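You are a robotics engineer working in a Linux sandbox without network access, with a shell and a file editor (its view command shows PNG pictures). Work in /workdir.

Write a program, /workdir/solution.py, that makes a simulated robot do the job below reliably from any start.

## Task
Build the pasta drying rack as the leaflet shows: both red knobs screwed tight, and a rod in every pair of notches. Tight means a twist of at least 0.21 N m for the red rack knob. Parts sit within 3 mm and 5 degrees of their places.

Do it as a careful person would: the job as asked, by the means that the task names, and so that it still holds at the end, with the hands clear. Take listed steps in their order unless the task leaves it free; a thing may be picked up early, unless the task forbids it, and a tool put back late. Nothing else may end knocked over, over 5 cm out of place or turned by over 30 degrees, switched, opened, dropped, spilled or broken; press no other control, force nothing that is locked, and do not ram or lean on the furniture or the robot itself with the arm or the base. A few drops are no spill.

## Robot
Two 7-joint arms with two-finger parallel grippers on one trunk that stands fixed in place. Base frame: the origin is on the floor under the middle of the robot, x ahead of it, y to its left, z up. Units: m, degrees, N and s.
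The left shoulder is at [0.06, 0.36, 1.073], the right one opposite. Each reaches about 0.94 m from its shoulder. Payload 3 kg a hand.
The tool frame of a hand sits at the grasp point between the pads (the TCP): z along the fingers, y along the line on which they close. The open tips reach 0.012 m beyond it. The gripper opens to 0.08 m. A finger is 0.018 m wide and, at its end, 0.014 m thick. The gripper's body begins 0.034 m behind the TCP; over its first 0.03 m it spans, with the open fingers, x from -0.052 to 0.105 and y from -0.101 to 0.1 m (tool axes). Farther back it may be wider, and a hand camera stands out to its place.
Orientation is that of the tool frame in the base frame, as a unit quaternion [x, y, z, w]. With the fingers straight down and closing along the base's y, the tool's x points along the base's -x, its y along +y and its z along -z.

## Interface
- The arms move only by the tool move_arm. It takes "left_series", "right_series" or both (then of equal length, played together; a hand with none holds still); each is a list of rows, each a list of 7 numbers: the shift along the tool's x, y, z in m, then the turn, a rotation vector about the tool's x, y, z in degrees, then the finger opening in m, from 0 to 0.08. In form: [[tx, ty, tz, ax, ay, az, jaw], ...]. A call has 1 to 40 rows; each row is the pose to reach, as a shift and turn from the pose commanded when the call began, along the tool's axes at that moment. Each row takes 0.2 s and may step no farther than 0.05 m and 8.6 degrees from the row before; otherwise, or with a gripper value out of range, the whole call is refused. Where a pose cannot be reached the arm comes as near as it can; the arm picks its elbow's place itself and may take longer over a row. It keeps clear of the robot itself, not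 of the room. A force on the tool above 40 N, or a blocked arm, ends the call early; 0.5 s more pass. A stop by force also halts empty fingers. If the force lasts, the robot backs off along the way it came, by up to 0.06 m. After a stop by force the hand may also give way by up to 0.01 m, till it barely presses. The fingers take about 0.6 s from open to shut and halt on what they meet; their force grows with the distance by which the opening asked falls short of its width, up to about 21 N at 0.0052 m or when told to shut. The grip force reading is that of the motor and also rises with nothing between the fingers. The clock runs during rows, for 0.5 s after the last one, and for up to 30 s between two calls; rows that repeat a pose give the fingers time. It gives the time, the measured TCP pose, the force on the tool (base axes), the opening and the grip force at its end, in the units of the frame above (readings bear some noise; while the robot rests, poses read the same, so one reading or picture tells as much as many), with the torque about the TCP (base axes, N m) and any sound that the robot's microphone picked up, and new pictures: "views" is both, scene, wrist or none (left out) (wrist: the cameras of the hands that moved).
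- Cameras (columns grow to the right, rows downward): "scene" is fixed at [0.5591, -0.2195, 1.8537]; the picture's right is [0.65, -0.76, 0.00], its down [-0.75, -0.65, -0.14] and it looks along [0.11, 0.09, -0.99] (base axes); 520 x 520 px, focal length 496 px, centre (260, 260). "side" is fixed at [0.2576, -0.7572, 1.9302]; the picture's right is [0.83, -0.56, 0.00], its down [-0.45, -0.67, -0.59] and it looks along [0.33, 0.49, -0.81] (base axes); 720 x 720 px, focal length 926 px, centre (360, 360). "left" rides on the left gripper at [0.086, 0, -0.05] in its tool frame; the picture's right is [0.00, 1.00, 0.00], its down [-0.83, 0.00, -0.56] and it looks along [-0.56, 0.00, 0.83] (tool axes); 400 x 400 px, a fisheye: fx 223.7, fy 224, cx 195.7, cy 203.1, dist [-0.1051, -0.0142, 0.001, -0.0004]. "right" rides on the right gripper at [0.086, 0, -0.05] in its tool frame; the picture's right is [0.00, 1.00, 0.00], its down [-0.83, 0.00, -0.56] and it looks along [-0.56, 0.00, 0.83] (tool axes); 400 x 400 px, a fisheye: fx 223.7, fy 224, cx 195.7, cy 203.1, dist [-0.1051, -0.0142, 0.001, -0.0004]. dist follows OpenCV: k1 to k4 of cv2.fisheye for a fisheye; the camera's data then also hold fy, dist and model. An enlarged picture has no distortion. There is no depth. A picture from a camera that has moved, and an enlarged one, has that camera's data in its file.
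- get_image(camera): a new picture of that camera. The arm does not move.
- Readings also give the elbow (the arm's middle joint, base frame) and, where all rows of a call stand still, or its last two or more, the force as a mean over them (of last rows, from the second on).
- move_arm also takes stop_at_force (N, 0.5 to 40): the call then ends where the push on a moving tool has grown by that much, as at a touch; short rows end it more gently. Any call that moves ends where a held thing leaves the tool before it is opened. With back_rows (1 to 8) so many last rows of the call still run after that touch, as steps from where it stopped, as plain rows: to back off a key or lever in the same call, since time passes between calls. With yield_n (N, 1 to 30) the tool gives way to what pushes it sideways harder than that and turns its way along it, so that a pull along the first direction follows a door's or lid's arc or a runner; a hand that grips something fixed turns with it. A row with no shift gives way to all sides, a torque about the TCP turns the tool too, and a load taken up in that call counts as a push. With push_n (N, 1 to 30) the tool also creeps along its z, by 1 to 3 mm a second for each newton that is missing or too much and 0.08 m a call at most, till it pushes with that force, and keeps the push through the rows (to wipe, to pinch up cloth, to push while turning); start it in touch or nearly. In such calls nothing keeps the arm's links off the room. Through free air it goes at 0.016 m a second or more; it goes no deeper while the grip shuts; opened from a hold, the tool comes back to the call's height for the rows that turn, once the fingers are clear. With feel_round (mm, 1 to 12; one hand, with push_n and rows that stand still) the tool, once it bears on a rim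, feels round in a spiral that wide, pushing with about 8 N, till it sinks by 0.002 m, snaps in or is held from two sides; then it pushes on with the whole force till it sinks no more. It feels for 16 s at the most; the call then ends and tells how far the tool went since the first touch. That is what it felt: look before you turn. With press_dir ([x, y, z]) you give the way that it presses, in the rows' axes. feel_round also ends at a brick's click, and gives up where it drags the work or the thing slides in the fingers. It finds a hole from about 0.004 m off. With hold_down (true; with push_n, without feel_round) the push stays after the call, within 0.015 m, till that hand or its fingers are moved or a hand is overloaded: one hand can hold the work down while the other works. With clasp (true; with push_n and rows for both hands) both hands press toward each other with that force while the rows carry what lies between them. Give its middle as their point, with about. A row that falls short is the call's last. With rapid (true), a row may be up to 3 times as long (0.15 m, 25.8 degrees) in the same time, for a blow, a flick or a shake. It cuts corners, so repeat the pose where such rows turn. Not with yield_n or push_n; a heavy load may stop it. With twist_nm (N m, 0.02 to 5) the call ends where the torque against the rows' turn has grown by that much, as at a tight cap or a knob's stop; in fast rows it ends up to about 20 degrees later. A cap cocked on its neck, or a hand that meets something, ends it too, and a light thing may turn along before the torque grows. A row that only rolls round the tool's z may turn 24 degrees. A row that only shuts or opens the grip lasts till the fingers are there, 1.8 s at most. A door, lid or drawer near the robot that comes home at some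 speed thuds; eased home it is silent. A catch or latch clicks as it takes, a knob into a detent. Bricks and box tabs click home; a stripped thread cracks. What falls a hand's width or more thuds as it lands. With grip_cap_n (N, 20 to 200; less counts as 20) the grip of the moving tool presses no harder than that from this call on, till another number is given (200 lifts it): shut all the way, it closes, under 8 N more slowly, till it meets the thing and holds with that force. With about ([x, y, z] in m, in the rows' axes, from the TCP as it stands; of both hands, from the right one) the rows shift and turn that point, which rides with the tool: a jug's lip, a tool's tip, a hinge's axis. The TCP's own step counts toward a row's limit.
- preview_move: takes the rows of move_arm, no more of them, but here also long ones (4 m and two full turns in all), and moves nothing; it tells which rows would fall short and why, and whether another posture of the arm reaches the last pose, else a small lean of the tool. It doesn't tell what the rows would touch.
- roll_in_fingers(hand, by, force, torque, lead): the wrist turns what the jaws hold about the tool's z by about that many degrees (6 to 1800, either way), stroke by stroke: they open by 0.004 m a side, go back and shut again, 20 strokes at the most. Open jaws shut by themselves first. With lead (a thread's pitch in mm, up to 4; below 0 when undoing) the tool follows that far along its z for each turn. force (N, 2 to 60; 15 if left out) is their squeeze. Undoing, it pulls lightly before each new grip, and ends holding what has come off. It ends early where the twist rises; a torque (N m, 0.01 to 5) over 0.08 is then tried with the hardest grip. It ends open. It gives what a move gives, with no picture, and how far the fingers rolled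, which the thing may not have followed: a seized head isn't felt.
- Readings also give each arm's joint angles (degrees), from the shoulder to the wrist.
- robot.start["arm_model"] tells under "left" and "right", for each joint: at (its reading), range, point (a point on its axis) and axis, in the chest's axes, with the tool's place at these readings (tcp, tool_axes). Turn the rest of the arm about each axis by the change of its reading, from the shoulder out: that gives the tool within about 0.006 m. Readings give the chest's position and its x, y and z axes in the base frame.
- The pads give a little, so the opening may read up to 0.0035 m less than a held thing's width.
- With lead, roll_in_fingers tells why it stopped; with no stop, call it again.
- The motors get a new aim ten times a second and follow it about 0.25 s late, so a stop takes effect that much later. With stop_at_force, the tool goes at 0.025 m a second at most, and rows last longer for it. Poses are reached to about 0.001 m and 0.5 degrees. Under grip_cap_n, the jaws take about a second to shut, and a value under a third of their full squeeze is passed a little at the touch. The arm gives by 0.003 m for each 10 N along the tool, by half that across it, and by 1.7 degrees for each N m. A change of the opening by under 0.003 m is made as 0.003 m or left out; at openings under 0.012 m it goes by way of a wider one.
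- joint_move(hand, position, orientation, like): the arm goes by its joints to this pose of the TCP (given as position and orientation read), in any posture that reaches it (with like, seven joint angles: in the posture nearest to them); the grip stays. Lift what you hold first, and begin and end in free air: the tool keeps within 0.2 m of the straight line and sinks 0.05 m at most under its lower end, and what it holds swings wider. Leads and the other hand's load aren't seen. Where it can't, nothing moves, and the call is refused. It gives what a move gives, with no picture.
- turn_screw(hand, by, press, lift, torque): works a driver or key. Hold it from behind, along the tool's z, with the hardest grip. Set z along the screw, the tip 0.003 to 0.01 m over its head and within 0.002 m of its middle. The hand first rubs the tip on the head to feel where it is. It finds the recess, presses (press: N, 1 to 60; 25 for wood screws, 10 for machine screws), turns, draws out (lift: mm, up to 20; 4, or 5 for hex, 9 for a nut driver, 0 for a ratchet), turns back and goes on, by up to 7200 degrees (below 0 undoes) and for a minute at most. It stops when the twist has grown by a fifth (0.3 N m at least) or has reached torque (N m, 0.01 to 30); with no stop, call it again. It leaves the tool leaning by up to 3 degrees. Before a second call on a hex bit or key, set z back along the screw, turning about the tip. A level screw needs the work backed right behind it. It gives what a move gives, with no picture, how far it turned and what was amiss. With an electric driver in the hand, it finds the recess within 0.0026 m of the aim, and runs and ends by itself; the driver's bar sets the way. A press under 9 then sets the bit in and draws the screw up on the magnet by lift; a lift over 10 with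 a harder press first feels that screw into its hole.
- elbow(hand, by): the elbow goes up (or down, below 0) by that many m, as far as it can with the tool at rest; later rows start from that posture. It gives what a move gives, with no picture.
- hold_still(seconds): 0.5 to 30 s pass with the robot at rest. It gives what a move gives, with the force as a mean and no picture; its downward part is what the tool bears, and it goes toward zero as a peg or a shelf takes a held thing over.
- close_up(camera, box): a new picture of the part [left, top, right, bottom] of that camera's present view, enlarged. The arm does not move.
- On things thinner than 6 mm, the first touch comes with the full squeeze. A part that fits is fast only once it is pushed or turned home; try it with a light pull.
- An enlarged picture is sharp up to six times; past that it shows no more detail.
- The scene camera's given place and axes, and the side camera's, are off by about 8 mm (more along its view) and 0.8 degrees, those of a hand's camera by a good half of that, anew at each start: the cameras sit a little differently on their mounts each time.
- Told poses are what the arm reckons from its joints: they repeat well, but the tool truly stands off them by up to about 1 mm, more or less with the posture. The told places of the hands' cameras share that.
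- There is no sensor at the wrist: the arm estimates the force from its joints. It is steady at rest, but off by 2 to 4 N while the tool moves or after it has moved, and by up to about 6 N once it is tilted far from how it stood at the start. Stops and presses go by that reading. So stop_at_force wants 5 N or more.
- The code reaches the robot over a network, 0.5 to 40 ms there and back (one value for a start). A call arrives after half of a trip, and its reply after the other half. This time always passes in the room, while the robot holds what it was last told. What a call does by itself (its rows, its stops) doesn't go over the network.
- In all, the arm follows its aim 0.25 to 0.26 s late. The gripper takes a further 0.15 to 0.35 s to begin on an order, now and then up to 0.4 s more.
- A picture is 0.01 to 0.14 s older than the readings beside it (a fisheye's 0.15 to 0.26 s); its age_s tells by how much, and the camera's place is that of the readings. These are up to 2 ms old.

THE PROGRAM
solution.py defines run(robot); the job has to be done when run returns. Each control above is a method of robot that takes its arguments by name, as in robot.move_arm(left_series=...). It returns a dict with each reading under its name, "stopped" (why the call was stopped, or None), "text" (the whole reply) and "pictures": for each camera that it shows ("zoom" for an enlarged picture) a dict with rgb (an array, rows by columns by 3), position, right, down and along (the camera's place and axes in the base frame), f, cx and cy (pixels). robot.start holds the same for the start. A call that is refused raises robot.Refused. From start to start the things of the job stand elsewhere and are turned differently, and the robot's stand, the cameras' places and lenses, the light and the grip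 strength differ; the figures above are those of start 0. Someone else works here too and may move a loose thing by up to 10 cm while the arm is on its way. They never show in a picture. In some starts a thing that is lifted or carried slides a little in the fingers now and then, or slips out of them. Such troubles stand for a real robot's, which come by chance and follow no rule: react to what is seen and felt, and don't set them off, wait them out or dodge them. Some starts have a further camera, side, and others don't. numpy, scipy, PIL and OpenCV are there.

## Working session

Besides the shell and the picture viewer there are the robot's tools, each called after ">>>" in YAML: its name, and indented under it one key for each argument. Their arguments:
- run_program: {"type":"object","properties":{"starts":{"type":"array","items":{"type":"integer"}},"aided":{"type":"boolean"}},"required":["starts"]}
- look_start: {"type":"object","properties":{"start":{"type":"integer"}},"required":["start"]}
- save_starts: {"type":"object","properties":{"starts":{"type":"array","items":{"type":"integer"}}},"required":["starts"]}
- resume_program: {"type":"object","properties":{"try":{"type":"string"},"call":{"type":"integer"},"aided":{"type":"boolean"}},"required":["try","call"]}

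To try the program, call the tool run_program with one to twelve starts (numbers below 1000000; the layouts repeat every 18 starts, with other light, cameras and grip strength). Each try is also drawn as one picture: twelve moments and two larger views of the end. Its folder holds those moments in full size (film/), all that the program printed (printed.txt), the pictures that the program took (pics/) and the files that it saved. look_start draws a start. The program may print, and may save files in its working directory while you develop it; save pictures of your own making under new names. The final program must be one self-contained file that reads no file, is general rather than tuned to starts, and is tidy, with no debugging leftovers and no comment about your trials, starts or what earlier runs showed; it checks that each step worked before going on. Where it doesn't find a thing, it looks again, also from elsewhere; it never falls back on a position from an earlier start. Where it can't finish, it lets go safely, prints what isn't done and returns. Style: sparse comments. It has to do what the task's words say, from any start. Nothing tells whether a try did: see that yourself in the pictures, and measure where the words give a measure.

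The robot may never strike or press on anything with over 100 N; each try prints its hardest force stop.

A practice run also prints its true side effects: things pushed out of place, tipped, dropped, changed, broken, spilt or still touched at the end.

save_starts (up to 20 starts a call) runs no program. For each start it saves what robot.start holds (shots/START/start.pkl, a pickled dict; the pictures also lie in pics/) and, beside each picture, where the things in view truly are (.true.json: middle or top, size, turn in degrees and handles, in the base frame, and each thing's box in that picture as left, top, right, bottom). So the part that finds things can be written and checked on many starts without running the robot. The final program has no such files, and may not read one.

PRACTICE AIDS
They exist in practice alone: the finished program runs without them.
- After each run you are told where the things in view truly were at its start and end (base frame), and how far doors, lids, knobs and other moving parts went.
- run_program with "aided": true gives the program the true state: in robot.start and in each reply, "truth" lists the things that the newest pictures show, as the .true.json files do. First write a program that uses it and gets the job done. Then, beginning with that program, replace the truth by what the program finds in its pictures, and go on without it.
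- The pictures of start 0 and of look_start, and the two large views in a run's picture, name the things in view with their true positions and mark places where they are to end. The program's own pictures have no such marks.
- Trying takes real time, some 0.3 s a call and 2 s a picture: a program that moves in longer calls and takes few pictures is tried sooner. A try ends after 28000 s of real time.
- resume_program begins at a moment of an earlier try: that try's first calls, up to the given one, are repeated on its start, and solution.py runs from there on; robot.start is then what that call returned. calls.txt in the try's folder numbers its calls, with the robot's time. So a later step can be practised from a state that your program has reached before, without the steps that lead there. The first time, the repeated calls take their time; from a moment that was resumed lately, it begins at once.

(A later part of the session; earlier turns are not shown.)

```bash
cd /workdir; cat src/g_job.py
```

```text
# ---------------------------------------------------------------- the job

TAPS = sorted(itertools.product(range(-3, 4), range(-2, 3)), key=lambda tap: tap[0] ** 2 + 1.8 * tap[1] ** 2)
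WIDTHS = {UPRIGHT: (0.018, 0.026), RAIL: (0.009, 0.029), KNOB: (0.018, 0.031), ROD: (0.005, 0.012)}
SLIDING = (0.004, 0.0007, 0.004, 0.7, 4, 0.7)
STEADY = (0.001, 0.0005, 0.001, 0.5, 1, 0.5)
PITCH, KNOB_GRIP_Z = 0.001, 0.0185
FIRM, TIGHT = 0.25, 0.35


def squared(part):
    """A rail as it will sit between the pads, which even out a small tilt."""
    if part.shape is not RAIL:
        return part
    frame = level(part)
    roll = 90 * round(heading((inverse(frame) @ part.pose)[1:3, 1]) / 90)
    return Part(RAIL, frame @ turn(x=roll) @ shift(*-RAIL.middle))


class Job(Lookout):
    def __init__(self, robot):
        super().__init__(robot)
        self.tight, self.true, self.pushes, self.rails = set(), set(), 0, None

    def take(self, arm, part, hold):
        """Looks once more, grips the part and lifts it."""
        shape = part.shape
        arm.opening = OPENING[shape]
        self.travel(arm, hold @ shift(z=-HOVER))
        arm.rest()
        near = apply(part.pose, shape.cover)
        view = arm.look(near[np.linalg.norm(near - hold[:3, 3], axis=1) < (0.09 if shape is RAIL else 0.2)], 16)
        seen, backed = fit(part, [view], LYING, screens=self.things(part, *self.slabs))
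        if backed < 0.5 or apart(seen.pose, part.pose) > 0.008:
            raise Setback(f"the {shape.name} is not where it was")
        grasp = inverse(hold) @ squared(part).pose
        if shape is KNOB:
            hold = shift(*(seen.middle - part.middle) * (1, 1, 0)) @ hold
        else:
            hold = squared(seen).pose @ inverse(grasp)
        part.put(seen.pose)
        arm.settle(hold @ shift(z=-0.028), 0.02)
        if arm.move(hold, step=0.005, stop_at_force=10):
            raise Setback(f"the fingers met something beside the {shape.name}")
        if not WIDTHS[shape][0] < arm.grip(0) < WIDTHS[shape][1]:
            raise Setback(f"the fingers missed the {shape.name}")
        self.loose.remove(part)
        arm.load, arm.grasp = shape, grasp
        arm.move(shift(z=0.035) @ arm.tool, step=0.01)

    def check_load(self, arm, views, spread):
        """Measures how the load sits in the fingers."""
        held, backed = fit(arm.carried, views, spread, arm.tool)
        if backed < 0.5:
            raise Setback(f"the {arm.load.name} has slipped")
        arm.grasp = inverse(arm.tool) @ held.pose

    def check_target(self, arm, part, views, spread, frame=None):
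        """Measures, in the same views as the load, the part that is to take it."""
        screens = [arm.carried] + [thing for thing in self.rack if apart(thing.pose, part.pose) > 0.012]
        seen, backed = fit(part, views, spread, frame, screens)
        if backed < 0.45:
            raise Setback(f"the {part.shape.name} is not where it was")
        return seen

    def carry(self, arm, pose):
        """Takes the load to a pose and looks whether it has slid on the way."""
        for _ in range(2):
            self.travel(arm, pose @ inverse(arm.grasp))
            arm.rest()
            view = arm.look(arm.carried.corners, 16)
            self.check_load(arm, [view], SLIDING)
            if np.linalg.norm(arm.carried.corners - apply(pose, arm.load.corners), axis=1).max() < 0.005:
                break
        return view

    def release(self, arm, opening=None):
        part = arm.carried
        arm.grip(opening or OPENING[arm.load])
        arm.load = None
        self.loose.append(part)
        arm.move(arm.tool @ shift(z=-0.02), arm.drawn_in(arm.tool @ shift(z=-HOVER)), step=0.012)
        return part

    def insert(self, arm, goal, entry, pitch):
        """Lowers the load into goal; where it meets the rim, entry above goal, it taps round about."""
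        frame = turn(z=heading((goal @ inverse(arm.grasp))[:3, 0]))
        for tap in TAPS:
            aim = shift(*apply(frame, (*tap, 0)) * pitch) @ goal
            arm.bring(shift(z=entry + 0.003) @ aim)
            arm.lower(0.009, 6)
            if arm.carried.pose[2, 3] < goal[2, 3] + entry - 0.003:
                arm.lower(arm.carried.pose[2, 3] - goal[2, 3] + 0.004, 6 if arm.load is KNOB else 10)
                if arm.carried.pose[2, 3] < goal[2, 3] + 0.0025:
                    return
            arm.move(shift(z=goal[2, 3] + entry + 0.003 - arm.carried.pose[2, 3]) @ arm.tool, step=0.005)
        raise Setback(f"the {arm.load.name} does not go home")

    def set_upright(self, arm, place, goal):
        self.carry(arm, shift(z=0.04) @ goal)
        arm.bring(shift(z=0.026) @ goal)
        arm.rest()
        views = [arm.look(arm.carried.corners), arm.look(apply(goal, block((-0.012, -0.012, -0.008), (0.012, 0.012, 0.035))))]
        self.check_load(arm, views, STEADY)
        base = self.check_target(arm, self.base, views, (0.002, 0.002, 0, 0, 0, 0.4))
        self.insert(arm, base.pose @ inverse(self.base.pose) @ goal, -FOOT_Z, 0.0008)
        self.loose.remove(self.release(arm))

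    def below(self, place, shape):
        return next(other for other in PLACES if other.shape is shape and other.offset[0, 3] == place.offset[0, 3])

    def set_rail(self, arm, place, goal):
        upright = self.below(place, UPRIGHT).on(self.base)
        aside = goal[:3, 1] * np.sign(goal[:3, 1] @ (arm.shoulder - goal[:3, 3]))
        views = [self.carry(arm, shift(*0.035 * aside + 0.042 * UP) @ goal)]
        views += [arm.look(apply(arm.carried.pose, block((-0.03, -0.013, 0), (0.03, 0.013, RAIL_Z)))),
                  arm.look(apply(upright.pose, block((-0.015, -0.015, 0.13), (0.015, 0.015, STUD_Z))))]
        self.check_load(arm, views[:2], STEADY)
        seen = self.check_target(arm, upright, views[::2], (0.001, 0.001, 0.0002, 0.7, 0.7, 2), upright.pose)
        twisted = heading((inverse(upright.pose) @ seen.pose)[:3, 0])
        aim = flat(*apply(seen.pose, (0, 0, TENON_Z))[:2], goal[2, 3], heading(goal[:3, 0]) + twisted)
        arm.bring(shift(z=0.038) @ aim)
        self.insert(arm, aim, TENON_Z - RAIL_SEAT_Z, 0.0008)
        arm.move(shift(*arm.carried.pose[:3, 3]) @ turn(z=-twisted) @ shift(*-arm.carried.pose[:3, 3]) @ arm.tool, angle=2)
        self.loose.remove(self.release(arm))

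    def find_stud(self, arm, place, view):
        upright = self.below(place, UPRIGHT).on(self.base)
        rail = self.below(place, RAIL).on(self.base)
        rail = self.check_target(arm, rail, [view], (0.002, 0.002, 0.0002, 0.3, 0.3, 3))
        upright = Part(UPRIGHT, rail.pose @ turn(z=-90) @ shift(z=-RAIL_SEAT_Z))
        seen, _ = fit(upright, [view], (0.0006, 0.0006, 0, 0, 0, 3), screens=[arm.carried, rail])
        return apply(seen.pose, (0, 0, STUD_Z))

    def set_knob(self, arm, place, goal):
        self.carry(arm, shift(z=0.032) @ goal)
        view = arm.look(np.vstack([arm.carried.corners, apply(goal, ring(0.02, 0))]))
        self.check_load(arm, [view], STEADY)
        stud, idle = self.find_stud(arm, place, view), [arm.twist]
        self.insert(arm, flat(*stud - 0.006 * UP, heading(goal[:3, 0])), 0.006, 0.0015)
        arm.load = None
        self.filled.append(place)
        self.screw(arm, place, np.r_[stud[:2], goal[2, 3] + KNOB_GRIP_Z], idle)

    def turn_knob(self, arm, axis, angle, step, press=0.0, **options):
        """Turns the hand clockwise about a vertical axis, following the thread."""
        back = inverse(arm.tool)
        rows = [shift(*axis - (press + PITCH * turned / 360) * UP) @ turn(z=-turned) @ shift(*-axis) @ arm.tool
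                for turned in np.linspace(0, angle, int(np.ceil(angle / step)) + 1)[1:]]
        return arm.play([untwist(back @ row) for row in rows], **options)

    def regrip_knob(self, arm, axis):
        """Opens the fingers, winds the wrist back and grips again; gives the twists read with empty fingers."""
        arm.grip(0.038)
        back = arm.winding(arm.tool) - 140
        arm.play([(0, 0, 0, 0, 0, angle) for angle in np.linspace(0, back, int(abs(back) // 22) + 2)[1:]])
        idle = [arm.twist]
        arm.move(hand_pose(axis, arm.mid_yaw(axis) + 140))
        idle.append(arm.twist)
        if not WIDTHS[KNOB][0] < arm.grip(0) < WIDTHS[KNOB][1]:
            raise Setback("the fingers missed the knob")
        return idle

    def screw(self, arm, place, axis, idle):
        """Turns the gripped knob down stroke by stroke, and then in small steps until it is tight."""
        turned, twists = 0, []
        while turned < 3600:
            before = arm.winding(arm.tool)
            met = self.turn_knob(arm, axis, min(275, before + 125), 7, 0.001 if turned < 400 else 0.0003, twist_nm=0.25)
            idle += [] if met else [arm.twist]
            for step in range(9 if met else 0):
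                self.turn_knob(arm, axis, 2.5, 2.5)
                twists.append(arm.twist - np.median(idle))
                if sum(twist > FIRM for twist in twists) >= 5 or step and min(twists[-2:]) > TIGHT:
                    arm.grip(0.038)
                    arm.move(shift(z=0.05) @ arm.tool, step=0.012)
                    return self.check_knob(arm, place)
                if step and max(twists[-2:]) < 0.12:
                    break
            turned += max(60, before - arm.winding(arm.tool))
            if arm.winding(arm.tool) < -100 or met and max(twists[-2:]) > 0.12:
                idle += self.regrip_knob(arm, axis)
        raise Setback("the knob does not get tight")

    def check_knob(self, arm, place):
        """A knob that is tight has to sit down on its rail."""
        arm.rest()
        knob = place.on(self.base)
        view = arm.look(np.vstack([knob.corners, apply(knob.pose, ring(0.04, 0))]))
        rail = self.sight(self.below(place, RAIL), [view], (0.003, 0.003, 0.0002, 0.3, 0.3, 4))
        if not rail:
            raise Setback("the rail is not where it was")
        knob = Part(KNOB, rail.pose @ shift(z=RAIL_Z))
        seen, backed = fit(knob, [view], (0.0004, 0.0004, 0.003, 0, 0, 0))
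        if backed < 0.5 or seen.pose[2, 3] > knob.pose[2, 3] + 0.002:
            raise Setback("the knob does not sit on its rail")
        self.tight.add(place)

    def tighten(self, place):
        """Goes on with a knob that is already on its stud."""
        knob = place.on(self.base)
        arm = self.arms_for(knob)[0]
        arm.opening = 0.038
        self.travel(arm, hand_pose(knob.middle + 0.06 * UP, arm.mid_yaw(knob.middle) + 60))
        arm.rest()
        view = arm.look(np.vstack([knob.corners, apply(knob.pose, ring(0.04, 0.01))]))
        seen, backed = fit(Part(KNOB, shift(z=0.003) @ knob.pose), [view], (0.001, 0.001, 0.004, 0, 0, 0))
        if backed < 0.5:
            raise Setback("the knob is not on its stud")
        axis = np.r_[seen.pose[:2, 3], knob.pose[2, 3] + KNOB_GRIP_Z]
        if arm.move(hand_pose(axis, arm.mid_yaw(axis) + 60), step=0.005, stop_at_force=8):
            raise Setback("the fingers met something beside the knob")
        self.screw(arm, place, axis, self.regrip_knob(arm, axis))

    def square(self, place):
        """Turns a rail, which the tightening has twisted along, back across the base."""
        rail = place.on(self.base)
        things = [thing for thing in self.things() if apart(thing.pose, rail.pose) > 0.001]
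        options = [(self.strain(arm, hold, OPENING[RAIL], things, rail) + effort, arm, hold) for arm in self.arms
                   for along, effort in [(-0.069, 0), (0.069, 0), (-0.043, 0.5), (0.043, 0.5)] for spin in (0, 180)
                   for hold in [rail.pose @ hand_pose((along, 0, RAIL_Z), spin)]]
        strain, arm, hold = min(options, key=lambda option: option[0])
        grasp, aim = inverse(rail.pose) @ hold, 0.0
        for number in range(5):
            seen = self.sight(place, [self.rack_view(arm)], (0.002, 0.002, 0.0005, 0.5, 0.5, 4))
            if not seen:
                raise Setback("the rail is not where it was")
            error = wrap(heading(seen.pose[:3, 0]) - heading(place.on(self.base).pose[:3, 0]), 180)
            if abs(error) < 0.5 + 0.2 * number or strain == np.inf or number == 4:
                break
            aim = np.clip(aim - error, -3, 3) if number else 0.0
            arm.opening = OPENING[RAIL]
            self.travel(arm, shift(z=0.04) @ seen.pose @ grasp)
            if arm.move(seen.pose @ grasp, step=0.005, stop_at_force=8):
                raise Setback("the fingers met something beside the rail")
            arm.grip(0)
            arm.move(seen.pose @ turn(z=aim - error) @ grasp, step=0.002, angle=1.5, stop_at_force=12)
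            arm.grip(OPENING[RAIL])
            arm.move(shift(z=0.04) @ arm.tool, step=0.012)
        self.true.add(place)

    def measure_rails(self, arm):
        view = self.rack_view(arm)
        self.rails = [self.sight(place, [view]) for place in PLACES if place.shape is RAIL]
        if not all(self.rails):
            raise Setback("a rail is not where it was")
        return view

    def notches(self, place):
        """The pose of a rod that lies in this place's notches, as the rails were last seen."""
        one, other = (apply(rail.pose, (place.offset[1, 3], 0, ROD_Z)) for rail in self.rails)
        return flat(*(one + other) / 2, heading(other - one)) @ turn(y=90)

    def set_rod(self, arm, place, goal):
        goal = self.notches(place) @ inverse(place.on(self.base).pose) @ goal
        view = self.carry(arm, shift(z=0.022) @ goal)
        rail = min(self.rails, key=lambda one: np.linalg.norm(one.middle - view.eye))
        notch = apply(rail.pose, (place.offset[1, 3], 0, ROD_Z))
        views = [view, arm.look(notch + block((-0.025, -0.025, -0.01), (0.025, 0.025, 0.03)))]
        self.check_load(arm, views, STEADY)
        seen = self.check_target(arm, rail, views, (0.0015, 0.0015, 0.001, 0.3, 0.3, 0.3), shift(*notch))
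        goal = shift(*apply(seen.pose, (place.offset[1, 3], 0, ROD_Z)) - notch) @ goal
        arm.bring(shift(z=0.012) @ goal)
        arm.lower(0.012, 6)
        rod = self.release(arm)
        view, ideal = self.measure_rails(arm), Part(ROD, self.notches(place))
        seen, backed = fit(Part(ROD, self.notches(place)), [view], (0.002, 0.002, 0.0005, 0.3, 0.3, 1), screens=self.rack)
        ends = apply(inverse(level(ideal)) @ level(seen), [(-HOLE_X, 0, 0), (HOLE_X, 0, 0)])
        if backed < 0.45 or np.abs(ends[:, 1]).max() > 0.0025 or abs(ends[:, 0].mean()) > 0.003:
            raise Setback("a rod missed its notches")
        self.loose.remove(rod)

    def mount(self, place):
        """Fills a place with the handiest loose part; tells whether there was one."""
        parts = [part for part in self.loose if part.shape is place.shape]
        for part in sorted(parts, key=lambda one: (-round(one.middle[2] / 0.03), one.middle[0])):
            plan = self.plan_mounting(part, place)
            if plan:
                arm, hold, goal = plan
                if place.shape is ROD and not self.rails:
                    self.measure_rails(arm)
                self.take(arm, part, hold)
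                {UPRIGHT: self.set_upright, RAIL: self.set_rail, KNOB: self.set_knob, ROD: self.set_rod}[part.shape](
                    arm, place, goal)
                if place not in self.filled:
                    self.filled.append(place)
                return True
        return False

    def put_down(self, arm, pose):
        self.carry(arm, shift(z=0.035) @ pose)
        tool = pose @ inverse(arm.grasp)
        height = min(Part(arm.load, pose).lowest + 0.001, arm.body(tool, OPENING[arm.load])[:, 2].min() - 0.0015) - self.table
        arm.move(shift(z=0.008 - height) @ tool, step=0.01)
        arm.lower(0.008, 6)
        return self.release(arm)

    def set_aside(self, part):
        """Takes a part to a bare spot, turning a knob over on the way; tells whether there was a way to."""
        plan = None if part.shape is UPRIGHT and part.tilt < 45 else self.plan_set_down(part)
        if plan:
            arm, hold, pose = plan
            self.take(arm, part, hold)
            part = self.put_down(arm, pose)
            if part.shape in (RAIL, KNOB):
                self.examine(part)
        return bool(plan)

    def tip(self, rail):
        """Tips a rail over one of its long edges, toward its foot; tells whether there was room to."""
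        on_side = rail.tilt < 135
        half, height = (RAIL_Z / 2, 2 * RAIL.high[1]) if on_side else (RAIL.high[1], RAIL_Z)
        pivot = flat(*rail.middle[:2], self.table, heading(rail.pose[:3, 2 if on_side else 1])) @ shift(x=-half)
        fallen = resting(RAIL, rail.pose, *apply(pivot, (-height, 0, 0))[:2], self.table)
        things, swept = self.things(rail), apply(fallen.pose, RAIL.cover)
        if rail.lowest > self.table + 0.005 or min(thing.distance(swept).min() for thing in things) < 0.006:
            return False
        edge = [apply(turn(y=-angle), (2 * half, 0, height)) + (0.009, 0, 0.006) for angle in range(0, 65, 5)]
        options = [(max(self.strain(arm, pose, 0.016, things, rail) for pose in (poses[0], poses[-1])), arm, poses)
                   for arm in self.arms for yaw in (0, 180)
                   for poses in [[pivot @ hand_pose(point, yaw) for point in [edge[0] + (0.007, 0, 0), *edge]]]]
        strain, arm, poses = min(options, key=lambda option: option[0])
        if strain == np.inf or self.ground_at(fallen.middle[None])[0] < 0.015:
            return False
        arm.opening = 0.016
        self.travel(arm, shift(z=0.03) @ poses[0])
        if arm.move(poses[0], step=0.005, stop_at_force=8) or arm.move(*poses[1:], stop_at_force=12):
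            raise Setback("the rail does not tip")
        arm.move(shift(z=0.05) @ arm.tool)
        rail.put(resting(RAIL, rail.pose, *apply(pivot, (-height / 2, 0, 0))[:2], self.table).pose)
        self.examine(rail)
        return True

    def pushing_hands(self, spot):
        """Ways to put both open fingers against the base at a spot, as (effort, arm, tool pose in the base's frame)."""
        finger = FINGER_POINTS + (0, 0.04, 0)
        for yaw, lean, roll in itertools.product((0, 180), (0, -10, 10, -20, 20, -30), (0, 8, -8)):
            hand = hand_pose((0, 0, 0), yaw, lean, roll)
            fingers = apply(hand, np.vstack([finger, finger * (1, -1, 1)]))
            z = BASE.low[2] + 0.005 - fingers[:, 2].min()
            effort = abs(lean) / 20 + abs(roll) / 8 + 20 * max(0, -hand[0, 2])
            hand = spot @ shift(-fingers[fingers[:, 2] + z < 0.003, 0].max(), 0, z) @ hand
            for arm in self.arms:
                yield effort + 4 * max(0, 1 - arm.slack(self.base.pose @ hand) / 0.04), arm, hand

    def plan_push(self, planner):
        """The arm, its pose in the base's frame and its way for the most useful push that can be done, or None."""
        things, before = self.things(self.base), self.base.pose
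        for push in planner.first_pushes()[:80]:
            spot, steps = planner.motion(*push)
            for _, arm, hand in sorted(self.pushing_hands(spot), key=lambda option: option[0]):
                # Fingers that lean over the base would wedge it against the table, unless they rise as they push.
                overhang = -hand[:3, 2] @ spot[:3, 0]
                way = steps[:4] if overhang > 0.05 else steps
                poses = [before @ shift(*-0.007 * spot[:3, 0]) @ hand, before @ hand]
                poses += [shift(z=min(0.003, 0.009 * max(0, overhang)) * (i + 1)) @ before @ step @ hand
                          for i, step in enumerate(way)]
                if abs(arm.winding(poses[0]) - arm.winding(poses[-1])) < 90 and all(
                        self.strain(arm, pose, 0.08, things, Part(BASE, base)) < 4.5
                        for pose, base in [(poses[0], before), (poses[-1], before @ way[-1])]):
                    return arm, hand, spot, poses, 0.002 if overhang > 0.05 else 0.004
        return None

    def push_base(self):
        """Gives the base one push toward where it is handy; tells whether there was a useful one."""
        planner = PushPlanner(self)
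        plan = planner.shortfall(*planner.start) > 0 and self.plan_push(planner)
        if plan:
            arm, hand, spot, poses, pace = plan
            self.pushes, arm.opening, self.rails = self.pushes + 1, 0.08, None
            self.travel(arm, poses[0] @ shift(z=-0.05))
            if arm.move(poses[0], step=0.005, stop_at_force=10):
                raise Setback("the fingers met something beside the base")
            arm.move(*poses[1:], step=pace, angle=400 * pace, stop_at_force=22)
            pushed = arm.tool @ inverse(hand)
            self.base = Part(BASE, flat(*pushed[:2, 3], self.base.pose[2, 3], heading(pushed[:3, 0])))
            clear = shift(*-0.006 * (self.base.pose @ spot)[:3, 0]) @ arm.tool
            arm.move(clear, arm.drawn_in(clear @ shift(z=-0.06)), step=0.015)
            self.measure_base(0.01, arm)
        return bool(plan)

    def crowded(self, part):
        """Whether the rack will be in the way of the hand that takes this part."""
        things = self.things(part) + [place.on(self.base) for place in PLACES[:6] if place not in self.filled]

        def ease(obstacles):
            return min(effort + self.strain(self.left, hold, OPENING[part.shape], obstacles, part)
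                       for effort, hold in holds(part, middle_only=True))

        return ease(things) > ease(self.things(part)) + 2.5

    def advance(self):
        """Does the next step; tells whether there was one."""
        for part in self.loose:
            if part.shape in (RAIL, KNOB) and part.tilt > 40 and (part.shape is RAIL and self.tip(part) or self.set_aside(part)):
                return True
        if self.pushes < 14 and len(self.filled) < len(PLACES) and self.push_base():
            return True
        for part in self.loose:
            if part.shape in (RAIL, KNOB) and not self.filled and self.crowded(part) and self.set_aside(part):
                return True
        for place in self.filled:
            if place.shape is KNOB and place not in self.tight:
                self.tighten(place)
                return True
        for shape, arm in (UPRIGHT, self.left), (RAIL, self.left), (KNOB, self.left), (ROD, self.right):
            empty = [place for place in PLACES if place.shape is shape and place not in self.filled]
            askew = [place for place in self.filled if place.shape is RAIL and place not in self.true]
            if shape is ROD and askew:
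                self.square(askew[0])
                return True
            if empty:
                away = np.sign(self.base.pose[:3, 1] @ (self.base.middle - arm.shoulder))
                place = max(empty, key=lambda one: (away * one.offset[1, 3],
                                                    np.linalg.norm(one.on(self.base).middle - arm.shoulder)))
                if self.mount(place) or any(self.set_aside(part) for part in self.loose if part.shape is shape):
                    return True
                raise Setback(f"no {shape.name} can be taken" if not self.missing(shape) else f"a {shape.name} was not found")
        return False

    def let_go(self):
        """Frees both hands, setting down what they carry."""
        for arm in self.arms:
            if arm.load and arm.gap < WIDTHS[arm.load][0]:
                arm.load = None
            if arm.load:
                arm.move(arm.drawn_in(shift(z=0.035) @ arm.tool), step=0.01)
                held, things = arm.carried, self.things() + [place.on(self.base) for place in PLACES]
                spots = self.free_spots(arm, held, things)
                for _, pose in self.set_downs(arm, arm.load, arm.grasp, arm.tool, spots, things):
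                    if self.strain(arm, pose @ inverse(arm.grasp), OPENING[arm.load], things) < np.inf:
                        self.put_down(arm, pose)
                        break
            elif arm.tool[2, 3] < arm.home[2, 3] - 0.05:
                arm.grip(min(0.08, max(0.015, arm.gap + 0.01 * (arm.opening == 0))))
                arm.move(arm.drawn_in(arm.tool @ shift(z=-0.04)), step=0.01)

    def park(self):
        for arm in self.arms:
            self.travel(arm, arm.home)

    def undone(self):
        empty = [place.shape.name for place in PLACES if place not in self.filled]
        report = [f"{empty.count(name)} x {name} not in place" for name in dict.fromkeys(empty)]
        return report + ["a knob is not tight" for place in self.filled if place.shape is KNOB and place not in self.tight]

    def build(self):
        for arm in self.arms:
            arm.move(arm.drawn_in(shift(z=max(0, arm.home[2, 3] - arm.tool[2, 3])) @ arm.tool))
        for _ in range(12):
            try:
                self.let_go()
                self.review()
                for _ in range(60):
                    if not self.advance():
                        self.inspect_rack()
                        if not self.undone():
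                            return
            except Setback as setback:
                print(f"setback: {setback}")
                self.doubt, self.rails = self.doubt + 0.3, None
                self.tight &= set(self.filled)


def run(robot):
    job = Job(robot)
    job.build()
    for step in job.let_go, job.park:
        try:
            step()
        except Setback as setback:
            print(f"setback: {setback}")
    print("not done: " + "; ".join(job.undone()) if job.undone() else "the rack is built")
```

```bash
cd /workdir; cat dev/tail.py dev/mk.sh dev/lg.sh dev/sh.py dev/lib.py; ls dev tmp | head -80
```

```text
# ================================================================ DEV TAIL
import pickle, os, time, sys, traceback, io, inspect
np.set_printoptions(suppress=True, linewidth=200, precision=4)
MM = np.array([1e3, 1e3, 1e3, 1, 1, 1])
SHAPES = {s.name: s for s in (BASE, BOARD, TRAY, RAIL, UPRIGHT, KNOB, ROD, FINGER, PALM)}
class D:
    n = 0; views = []; log = None; job = None; truth = None; t0 = time.time()
def note(*a):
    print(*a, file=D.log, flush=True)
def caller():
    out = []
    f = sys._getframe(2)
    while f:
        n = f.f_code.co_name
        if not n.startswith(('<', 'dev_')) and n not in ('play', 'move', 'attempt_fit', 'advance', 'build', 'run', 'mount'): out.append(n)
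        if n in ('run',): break
        f = f.f_back
    return '<'.join(out[:4])
_call = Bench.call
def dev_call(self, name, **a):
    reply = _call(self, name, **a); D.n += 1; D.reply = reply
    if name != 'close_up' and name != 'get_image':
        h = a.get('hand') or ('right' if 'right_series' in a else 'left' if 'left_series' in a else D.hand); D.hand = h
        arm = self.left if h == 'left' else self.right
        c = arm.coordinates(arm.tool)
        note(D.n, 't%.0f' % reply['clock'], name[:4], h[0].upper(), len(a.get(h + '_series', '')), caller(), {k: v for k, v in a.items() if 'series' not in k and k != 'seconds'} or '',
             c[:3], 'yaw%.1f sl%.0f' % (c[6], slant(arm.tool)), 'F', reply[h + '_contact_force'], 'T', reply[h + '_torque'], 'gap', reply[h + '_finger_gap'], reply[h + '_grasp_force'], 'q', ' '.join('%d' % q for q in reply[h + '_joint angles']))
        for l in reply['text'].split('\n'):
            if l and not l.startswith(('left_', 'right_', 'chest', 'clock', 'left joints', 'right joints', 'stops so', 'truth')): note('   >>', l[:300])
        if reply['stopped']: note('   STOPPED:', reply['stopped'][:200])
    return reply
D.hand = 'left'
Bench.call = dev_call
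_look = Arm.look
def dev_look(self, *a, **k):
    v = _look(self, *a, **k); v.number = len(D.views)
    v.entry = dict(tag='%d/%d %s' % (v.number, D.n, caller()), pic=dict(rgb=v.rgb, f=v.f, cx=v.centre[0] + .5, cy=v.centre[1] + .5), tool=v.tool, mount=self.mount, side=self.side,
                   screens=[s.pose for s in v.screens[:2]], parts=[], truth=D.reply.get('truth'), view=v)
    D.views.append(v.entry); note(D.n, 'LOOK', v.number, caller(), 'f%d' % v.f)
    return v
Arm.look = dev_look
def true_parts(things):
    P = []
    for t in things or []:
        c = np.array(t['centre']); n = t['name']
        if 'rack base' in n: P.append((BASE, c, t))
        if 'upright' in n: P.append((UPRIGHT, c + [0, 0, .00075], t))
        if 'notched rail' in n: P.append((RAIL, c, t))
        if 'knob' in n: P.append((KNOB, c, t))
        if 'drying rod' in n: P.append((ROD, c, t))
        if 'parts board' in n: P.append((BOARD, c, t))
    return P
def versus(part, views):
    T = [(np.linalg.norm(c - part.middle), c, t) for s, c, t in true_parts(views[-1].entry['truth']) if s is part.shape]
    if not T: return ''
    d, c, t = min(T, key=lambda x: x[0])
    return 'err %s true yaw %s tilt %s' % (((part.middle - c) * 1e3).round(1), t['yaw'], t['tilt'])
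_fit = fit
def dev_fit(part, views, spread, frame=None, screens=()):
    seen, backed = _fit(part, views, spread, frame, screens)
    who = caller()
    if not who.startswith('solve_mount'):
        F = shift(*part.middle) if frame is None else frame
        note('   FIT', part.shape.name, [v.number for v in views][-3:], who.split('<')[0], '%.2f' % backed, 'mid', seen.middle, 'yaw%.1f tilt%.1f' % (heading(seen.pose[:3, 2 if part.shape is ROD else 0]), seen.tilt),
             'moved', (untwist(inverse(F) @ seen.pose @ inverse(part.pose) @ F) * MM).round(1), versus(seen, views))
        for v in views: v.entry.setdefault('fits', []).append((part.shape.name, part.pose, seen.pose, backed))
    return seen, backed
fit = dev_fit
class Pick(pickle.Pickler):
    def persistent_id(self, o):
        if isinstance(o, Shape): return ('shape', o.name)
        if isinstance(o, Place): return ('place', PLACES.index(o))
        if o is D.robot: return ('robot', 0)
        if isinstance(o, Part): return None
        if isinstance(o, Job): return ('job', 0)
class Unpick(pickle.Unpickler):
    def persistent_load(self, p): return SHAPES[p[1]] if p[0] == 'shape' else PLACES[p[1]] if p[0] == 'place' else D.robot if p[0] == 'robot' else D.job
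def plain(o):
    if isinstance(o, Part): return ('Part', o.shape.name, o.pose)
    if isinstance(o, Shape): return ('Shape', o.name)
    if isinstance(o, Place): return ('Place', PLACES.index(o))
    if isinstance(o, Arm): return ('Arm', o.side)
    if isinstance(o, (list, set, tuple)): return (type(o).__name__, [plain(x) for x in o])
    if isinstance(o, dict): return ('dict', [(plain(k), plain(v)) for k, v in o.items()])
    if isinstance(o, np.ndarray) and o.size > 1000: return ('raw', np.float16(o))
    return ('raw', o)
def unplain(p):
    k = p[0]
    if k == 'Part': return Part(SHAPES[p[1]], p[2])
    if k == 'Shape': return SHAPES[p[1]]
    if k == 'Place': return PLACES[p[1]]
    if k == 'Arm': return getattr(D.job, p[1])
    if k == 'dict': return {unplain(a): unplain(b) for a, b in p[1]}
    if k == 'raw': return np.float32(p[1]) if isinstance(p[1], np.ndarray) and p[1].dtype == np.float16 else p[1]
    return dict(list=list, set=set, tuple=tuple)[k](unplain(x) for x in p[1])
def snapshot(job):
    st = {k: plain(v) for k, v in job.__dict__.items() if k not in ('robot', 'readings', 'arms', 'left', 'right', 'review')}
    arms = {a.side: {k: plain(v) for k, v in a.__dict__.items() if k not in ('bench', 'lens')} | {'lens': ('raw', {k: v for k, v in a.lens.items() if k != 'rgb'})} for a in job.arms}
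    os.makedirs('states', exist_ok=True); pickle.dump((D.n, st, arms), open('states/%d.pkl' % D.n, 'wb'))
def restore(robot, path):
    job = D.job = Job.__new__(Job); job.robot, job.readings = robot, robot.start
    job.arms = job.left, job.right = Arm.__new__(Arm), Arm.__new__(Arm)
    D.n, st, arms = pickle.load(open(path, 'rb'))
    for a, side in zip(job.arms, ('left', 'right')):
        a.bench = job; a.__dict__.update({k: unplain(v) for k, v in arms[side].items()})
    job.__dict__.update({k: unplain(v) for k, v in st.items()})
    for a in job.arms:
        if a.reading('grasp_force') > 10: a.opening = 0
    job.call('hold_still', seconds=0.5)
    return job
def dev_wrap(name):
    inner = getattr(Job, name)
    def dev_step(self, *a, **k):
        if name in ('advance', 'review'): snapshot(self)
        note('==', name, 'call', D.n, 'real %d' % (time.time() - D.t0), [x.shape.name + str(x.middle) if isinstance(x, Part) else 'place%d' % PLACES.index(x) for x in a if isinstance(x, (Part, Place))])
        try: r = inner(self, *a, **k)
        except Setback as e: note('== SETBACK in', name, e); raise
        if name == 'review':
            note('   table %.4f' % self.table)
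            for t in self.things(): note('   THING', t.shape.name, t.middle, 'yaw%.1f tilt%.1f' % (heading(t.pose[:3, 2 if t.shape is ROD else 0]), t.tilt))
        return r
    setattr(Job, name, dev_step)
for _name in 'advance review mount set_aside tip push_base square tighten let_go inspect_rack screw'.split():
    if hasattr(Job, _name): dev_wrap(_name)
class Halt(BaseException): pass
_print = print
def print(*a, **k):
    if 'file' not in k:
        _print('[%d]' % D.n, *a); _print('PRINT', *a, file=D.log, flush=True)
        if str(a[0]).startswith('setback'):
            D.setbacks = getattr(D, 'setbacks', 0) + 1
            if D.setbacks > MAX_SETBACKS: raise Halt
    else: _print(*a, **k)
MAX_SETBACKS, RESUME, main = 99, None, None
_run = run
def run(robot):
    global Job
    D.log, D.robot = open('log.txt', 'w'), robot
    try:
        job = D.job = restore(robot, RESUME) if RESUME else Job(robot)
        if main: main(job)
        else:
            if RESUME:
                review = job.review
                def once(): job.review = review
                if job.calibrated and not os.environ.get('X') and SKIP_REVIEW: job.review = once
            cls = Job; Job = lambda robot: job
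            try: _run(robot)
            finally: Job = cls
    except Halt: _print('halted')
    except Exception: traceback.print_exc(limit=-4, file=sys.stdout)
    finally:
        for e in D.views:
            v = e.pop('view'); e['mount'] = inverse(v.tool) @ v.camera
        pickle.dump(D.views, open('log.pkl', 'wb'))
        _print('calls', D.n, 'views', len(D.views), 'real %d' % (time.time() - D.t0))
SKIP_REVIEW = True
#!/bin/sh
# mk.sh [python settings] [experiment file] ; mk.sh final
cd /workdir; cat src/[a-z]_*.py > solution.py
if [ "$1" != final ]; then cat dev/tail.py >> solution.py; echo "$1" >> solution.py; [ -n "$2" ] && cat dev/$2.py >> solution.py; fi
python3 -m py_compile solution.py
#!/bin/sh
# lg.sh run_start from_call [to_call]
f=$(ls -d /workdir/runs/$1* | head -1)/log.txt
awk -v a=$2 -v b=${3:-99999} '/^[0-9]+ /{n=$1} n+0>=a && n+0<=b' $f | grep -v " hold .*rest<[^t]\| LOOK \|FIT .* find \|FIT .* find_slab \|FIT .* examine \|   >> stopped" | sed 's/: the force on the tool changed by as much as was asked.*/ touch/; s/stop_at_force/saf/; s/<review//; s/travel</tr</; s/<screw<set_knob//; s/, /,/g; s/ move / /; s/; the commanded pose.*//' | cut -c1-${W:-200}
exec(open('/workdir/dev/lib.py').read())
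run=glob.glob('/workdir/runs/%s_*'%sys.argv[1])[0] if '_' not in sys.argv[1] else '/workdir/runs/'+sys.argv[1]
V=views_of(run+'/log.pkl'); sel=eval(sys.argv[2]); size=int(sys.argv[3]) if len(sys.argv)>3 else 500; mode=sys.argv[4] if len(sys.argv)>4 else 'best'
ims=[]
for i in sel:
    v=V[i]; F=v.entry.get('fits',[]); best={}
    for k,(n,p0,p,b) in enumerate(F):
        key=n if mode=='best' else k
        if key not in best or b>best[key][0]: best[key]=(b,Part(SH[n],p))
    im=overlay(v,[p for b,p in best.values() if b>.3] if mode!='none' else [],size/v.rgb.shape[1])
    cv2.putText(im,str(v.tag)[:40],(4,16),0,.5,(255,255,255),1); ims.append(im)
mont(ims,'/workdir/tmp/a.png',min(len(ims),max(2,1600//size)),size)
import pickle, json, glob, sys, time, os
sys.path.insert(0,'/workdir/tmp')
from mont import mont
for f in sorted(glob.glob('/workdir/src/[a-z]_*.py')): exec(compile(open(f).read(), f, 'exec'))
np.set_printoptions(suppress=True, linewidth=200, precision=4)
def views_of(path):
    out=[]
    for e in pickle.load(open(path,'rb')):
        if 'pic' not in e: continue
        v=View(e['pic'],e['tool'],e['mount'],[Part(FINGER,p) for p in e['screens']]); v.tag=e['tag']; v.mount=e['mount']; v.entry=e; out.append(v)
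    return out
def truth_of(start):
    T={}
    j=json.load(open(f'/workdir/shots/{start}/pics/000_scene.true.json'))
    for t in (j if isinstance(j,list) else j['things']): T.setdefault(t['name'],[]).append(t)
    return T
def overlay(view, parts, scale=2, screens=None, colours=None):
    im=cv2.resize(view.rgb,None,fx=scale,fy=scale,interpolation=cv2.INTER_CUBIC)
    for k,p in enumerate(parts):
        pts,w,m=p.shape.edges(apply(inverse(p.pose),view.eye),3/view.f)
        pts=apply(p.pose,pts); ok=view.shows(pts,parts if screens is None else [p,*screens])
        c=(colours or [(0,255,0),(0,255,255),(255,0,255),(60,60,255)]); c=c[k%len(c)]
        for u in (view.project(pts[ok])+.5)*scale-.5:
            x,y=np.rint(u).astype(int)
            if 0<=x<im.shape[1] and 0<=y<im.shape[0]: im[y,x]=c
    return im
SH={s.name:s for s in (BASE,BOARD,TRAY,RAIL,UPRIGHT,KNOB,ROD)}
def sheet(path,out='/workdir/tmp/a.png',sel=None,cols=4,size=500,draw=True):
    V=views_of(path)
    if sel is not None: V=[V[i] for i in sel]
    ims=[]
    for v in V:
        im=overlay(v,[Part(SH[n],p) for n,p in v.entry.get('parts',[])] if draw else [],size/v.rgb.shape[1])
        cv2.putText(im,str(v.tag),(4,16),0,.55,(255,255,255),1); ims.append(im)
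    mont(ims,out,cols,size)
def topview(m,extra=(),S=700):
    im=np.full((int(.62*S),int(1.5*S),3),235,np.uint8)
    def px(P): P=np.atleast_2d(P); return np.int32(np.c_[(.85-P[:,1])*S,(1.08-P[:,0])*S])
    if m.ground is not None:
        g=px(GRID[m.ground>0]); ok=(g[:,0]>=0)&(g[:,0]<im.shape[1])&(g[:,1]>=0)&(g[:,1]<im.shape[0]); g=g[ok]
        mk=np.zeros(im.shape[:2],np.uint8); mk[g[:,1],g[:,0]]=1; im[cv2.dilate(mk,np.ones((2,2)))>0]=(225,215,170)
    col=dict(wood=(220,150,70),dark=(90,70,60),stained=(140,110,90),brown=(110,50,30),red=(230,20,20))
    for t in sorted(list(m.things()),key=lambda t:t.high[2]):
        for s in t.shape.solids: cv2.fillConvexPoly(im,cv2.convexHull(px(apply(t.pose,s.points))),col[t.shape.colour])
    for t in extra: cv2.polylines(im,[cv2.convexHull(px(t.corners))],True,(0,0,255),1)
    for a in m.arms: cv2.circle(im,tuple(map(int,px(a.shoulder)[0])),int(.78*S),(0,150,0),1)
    return im
dev:
drag.py
lg.sh
lib.py
mk.sh
mock.py
old
push.py
q.py
sh.py
sub.py
tail.py

tmp:
a.png
a0.png
a1.png
all.txt
b.png
c.png
m1.py
m2.py
m3.py
m4.py
m5.py
mk1.txt
mk2.txt
mont.py
scenes0.png
scenes1.png
sheet.py
src_v0
src_v1
src_v2
src_v3
state.pkl
t1.py
t10.py
t11.py
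t12.py
t13.py
t2.py
t3.py
t4.py
t5.py
t6.py
t7.py
t8.py
t9.py
```

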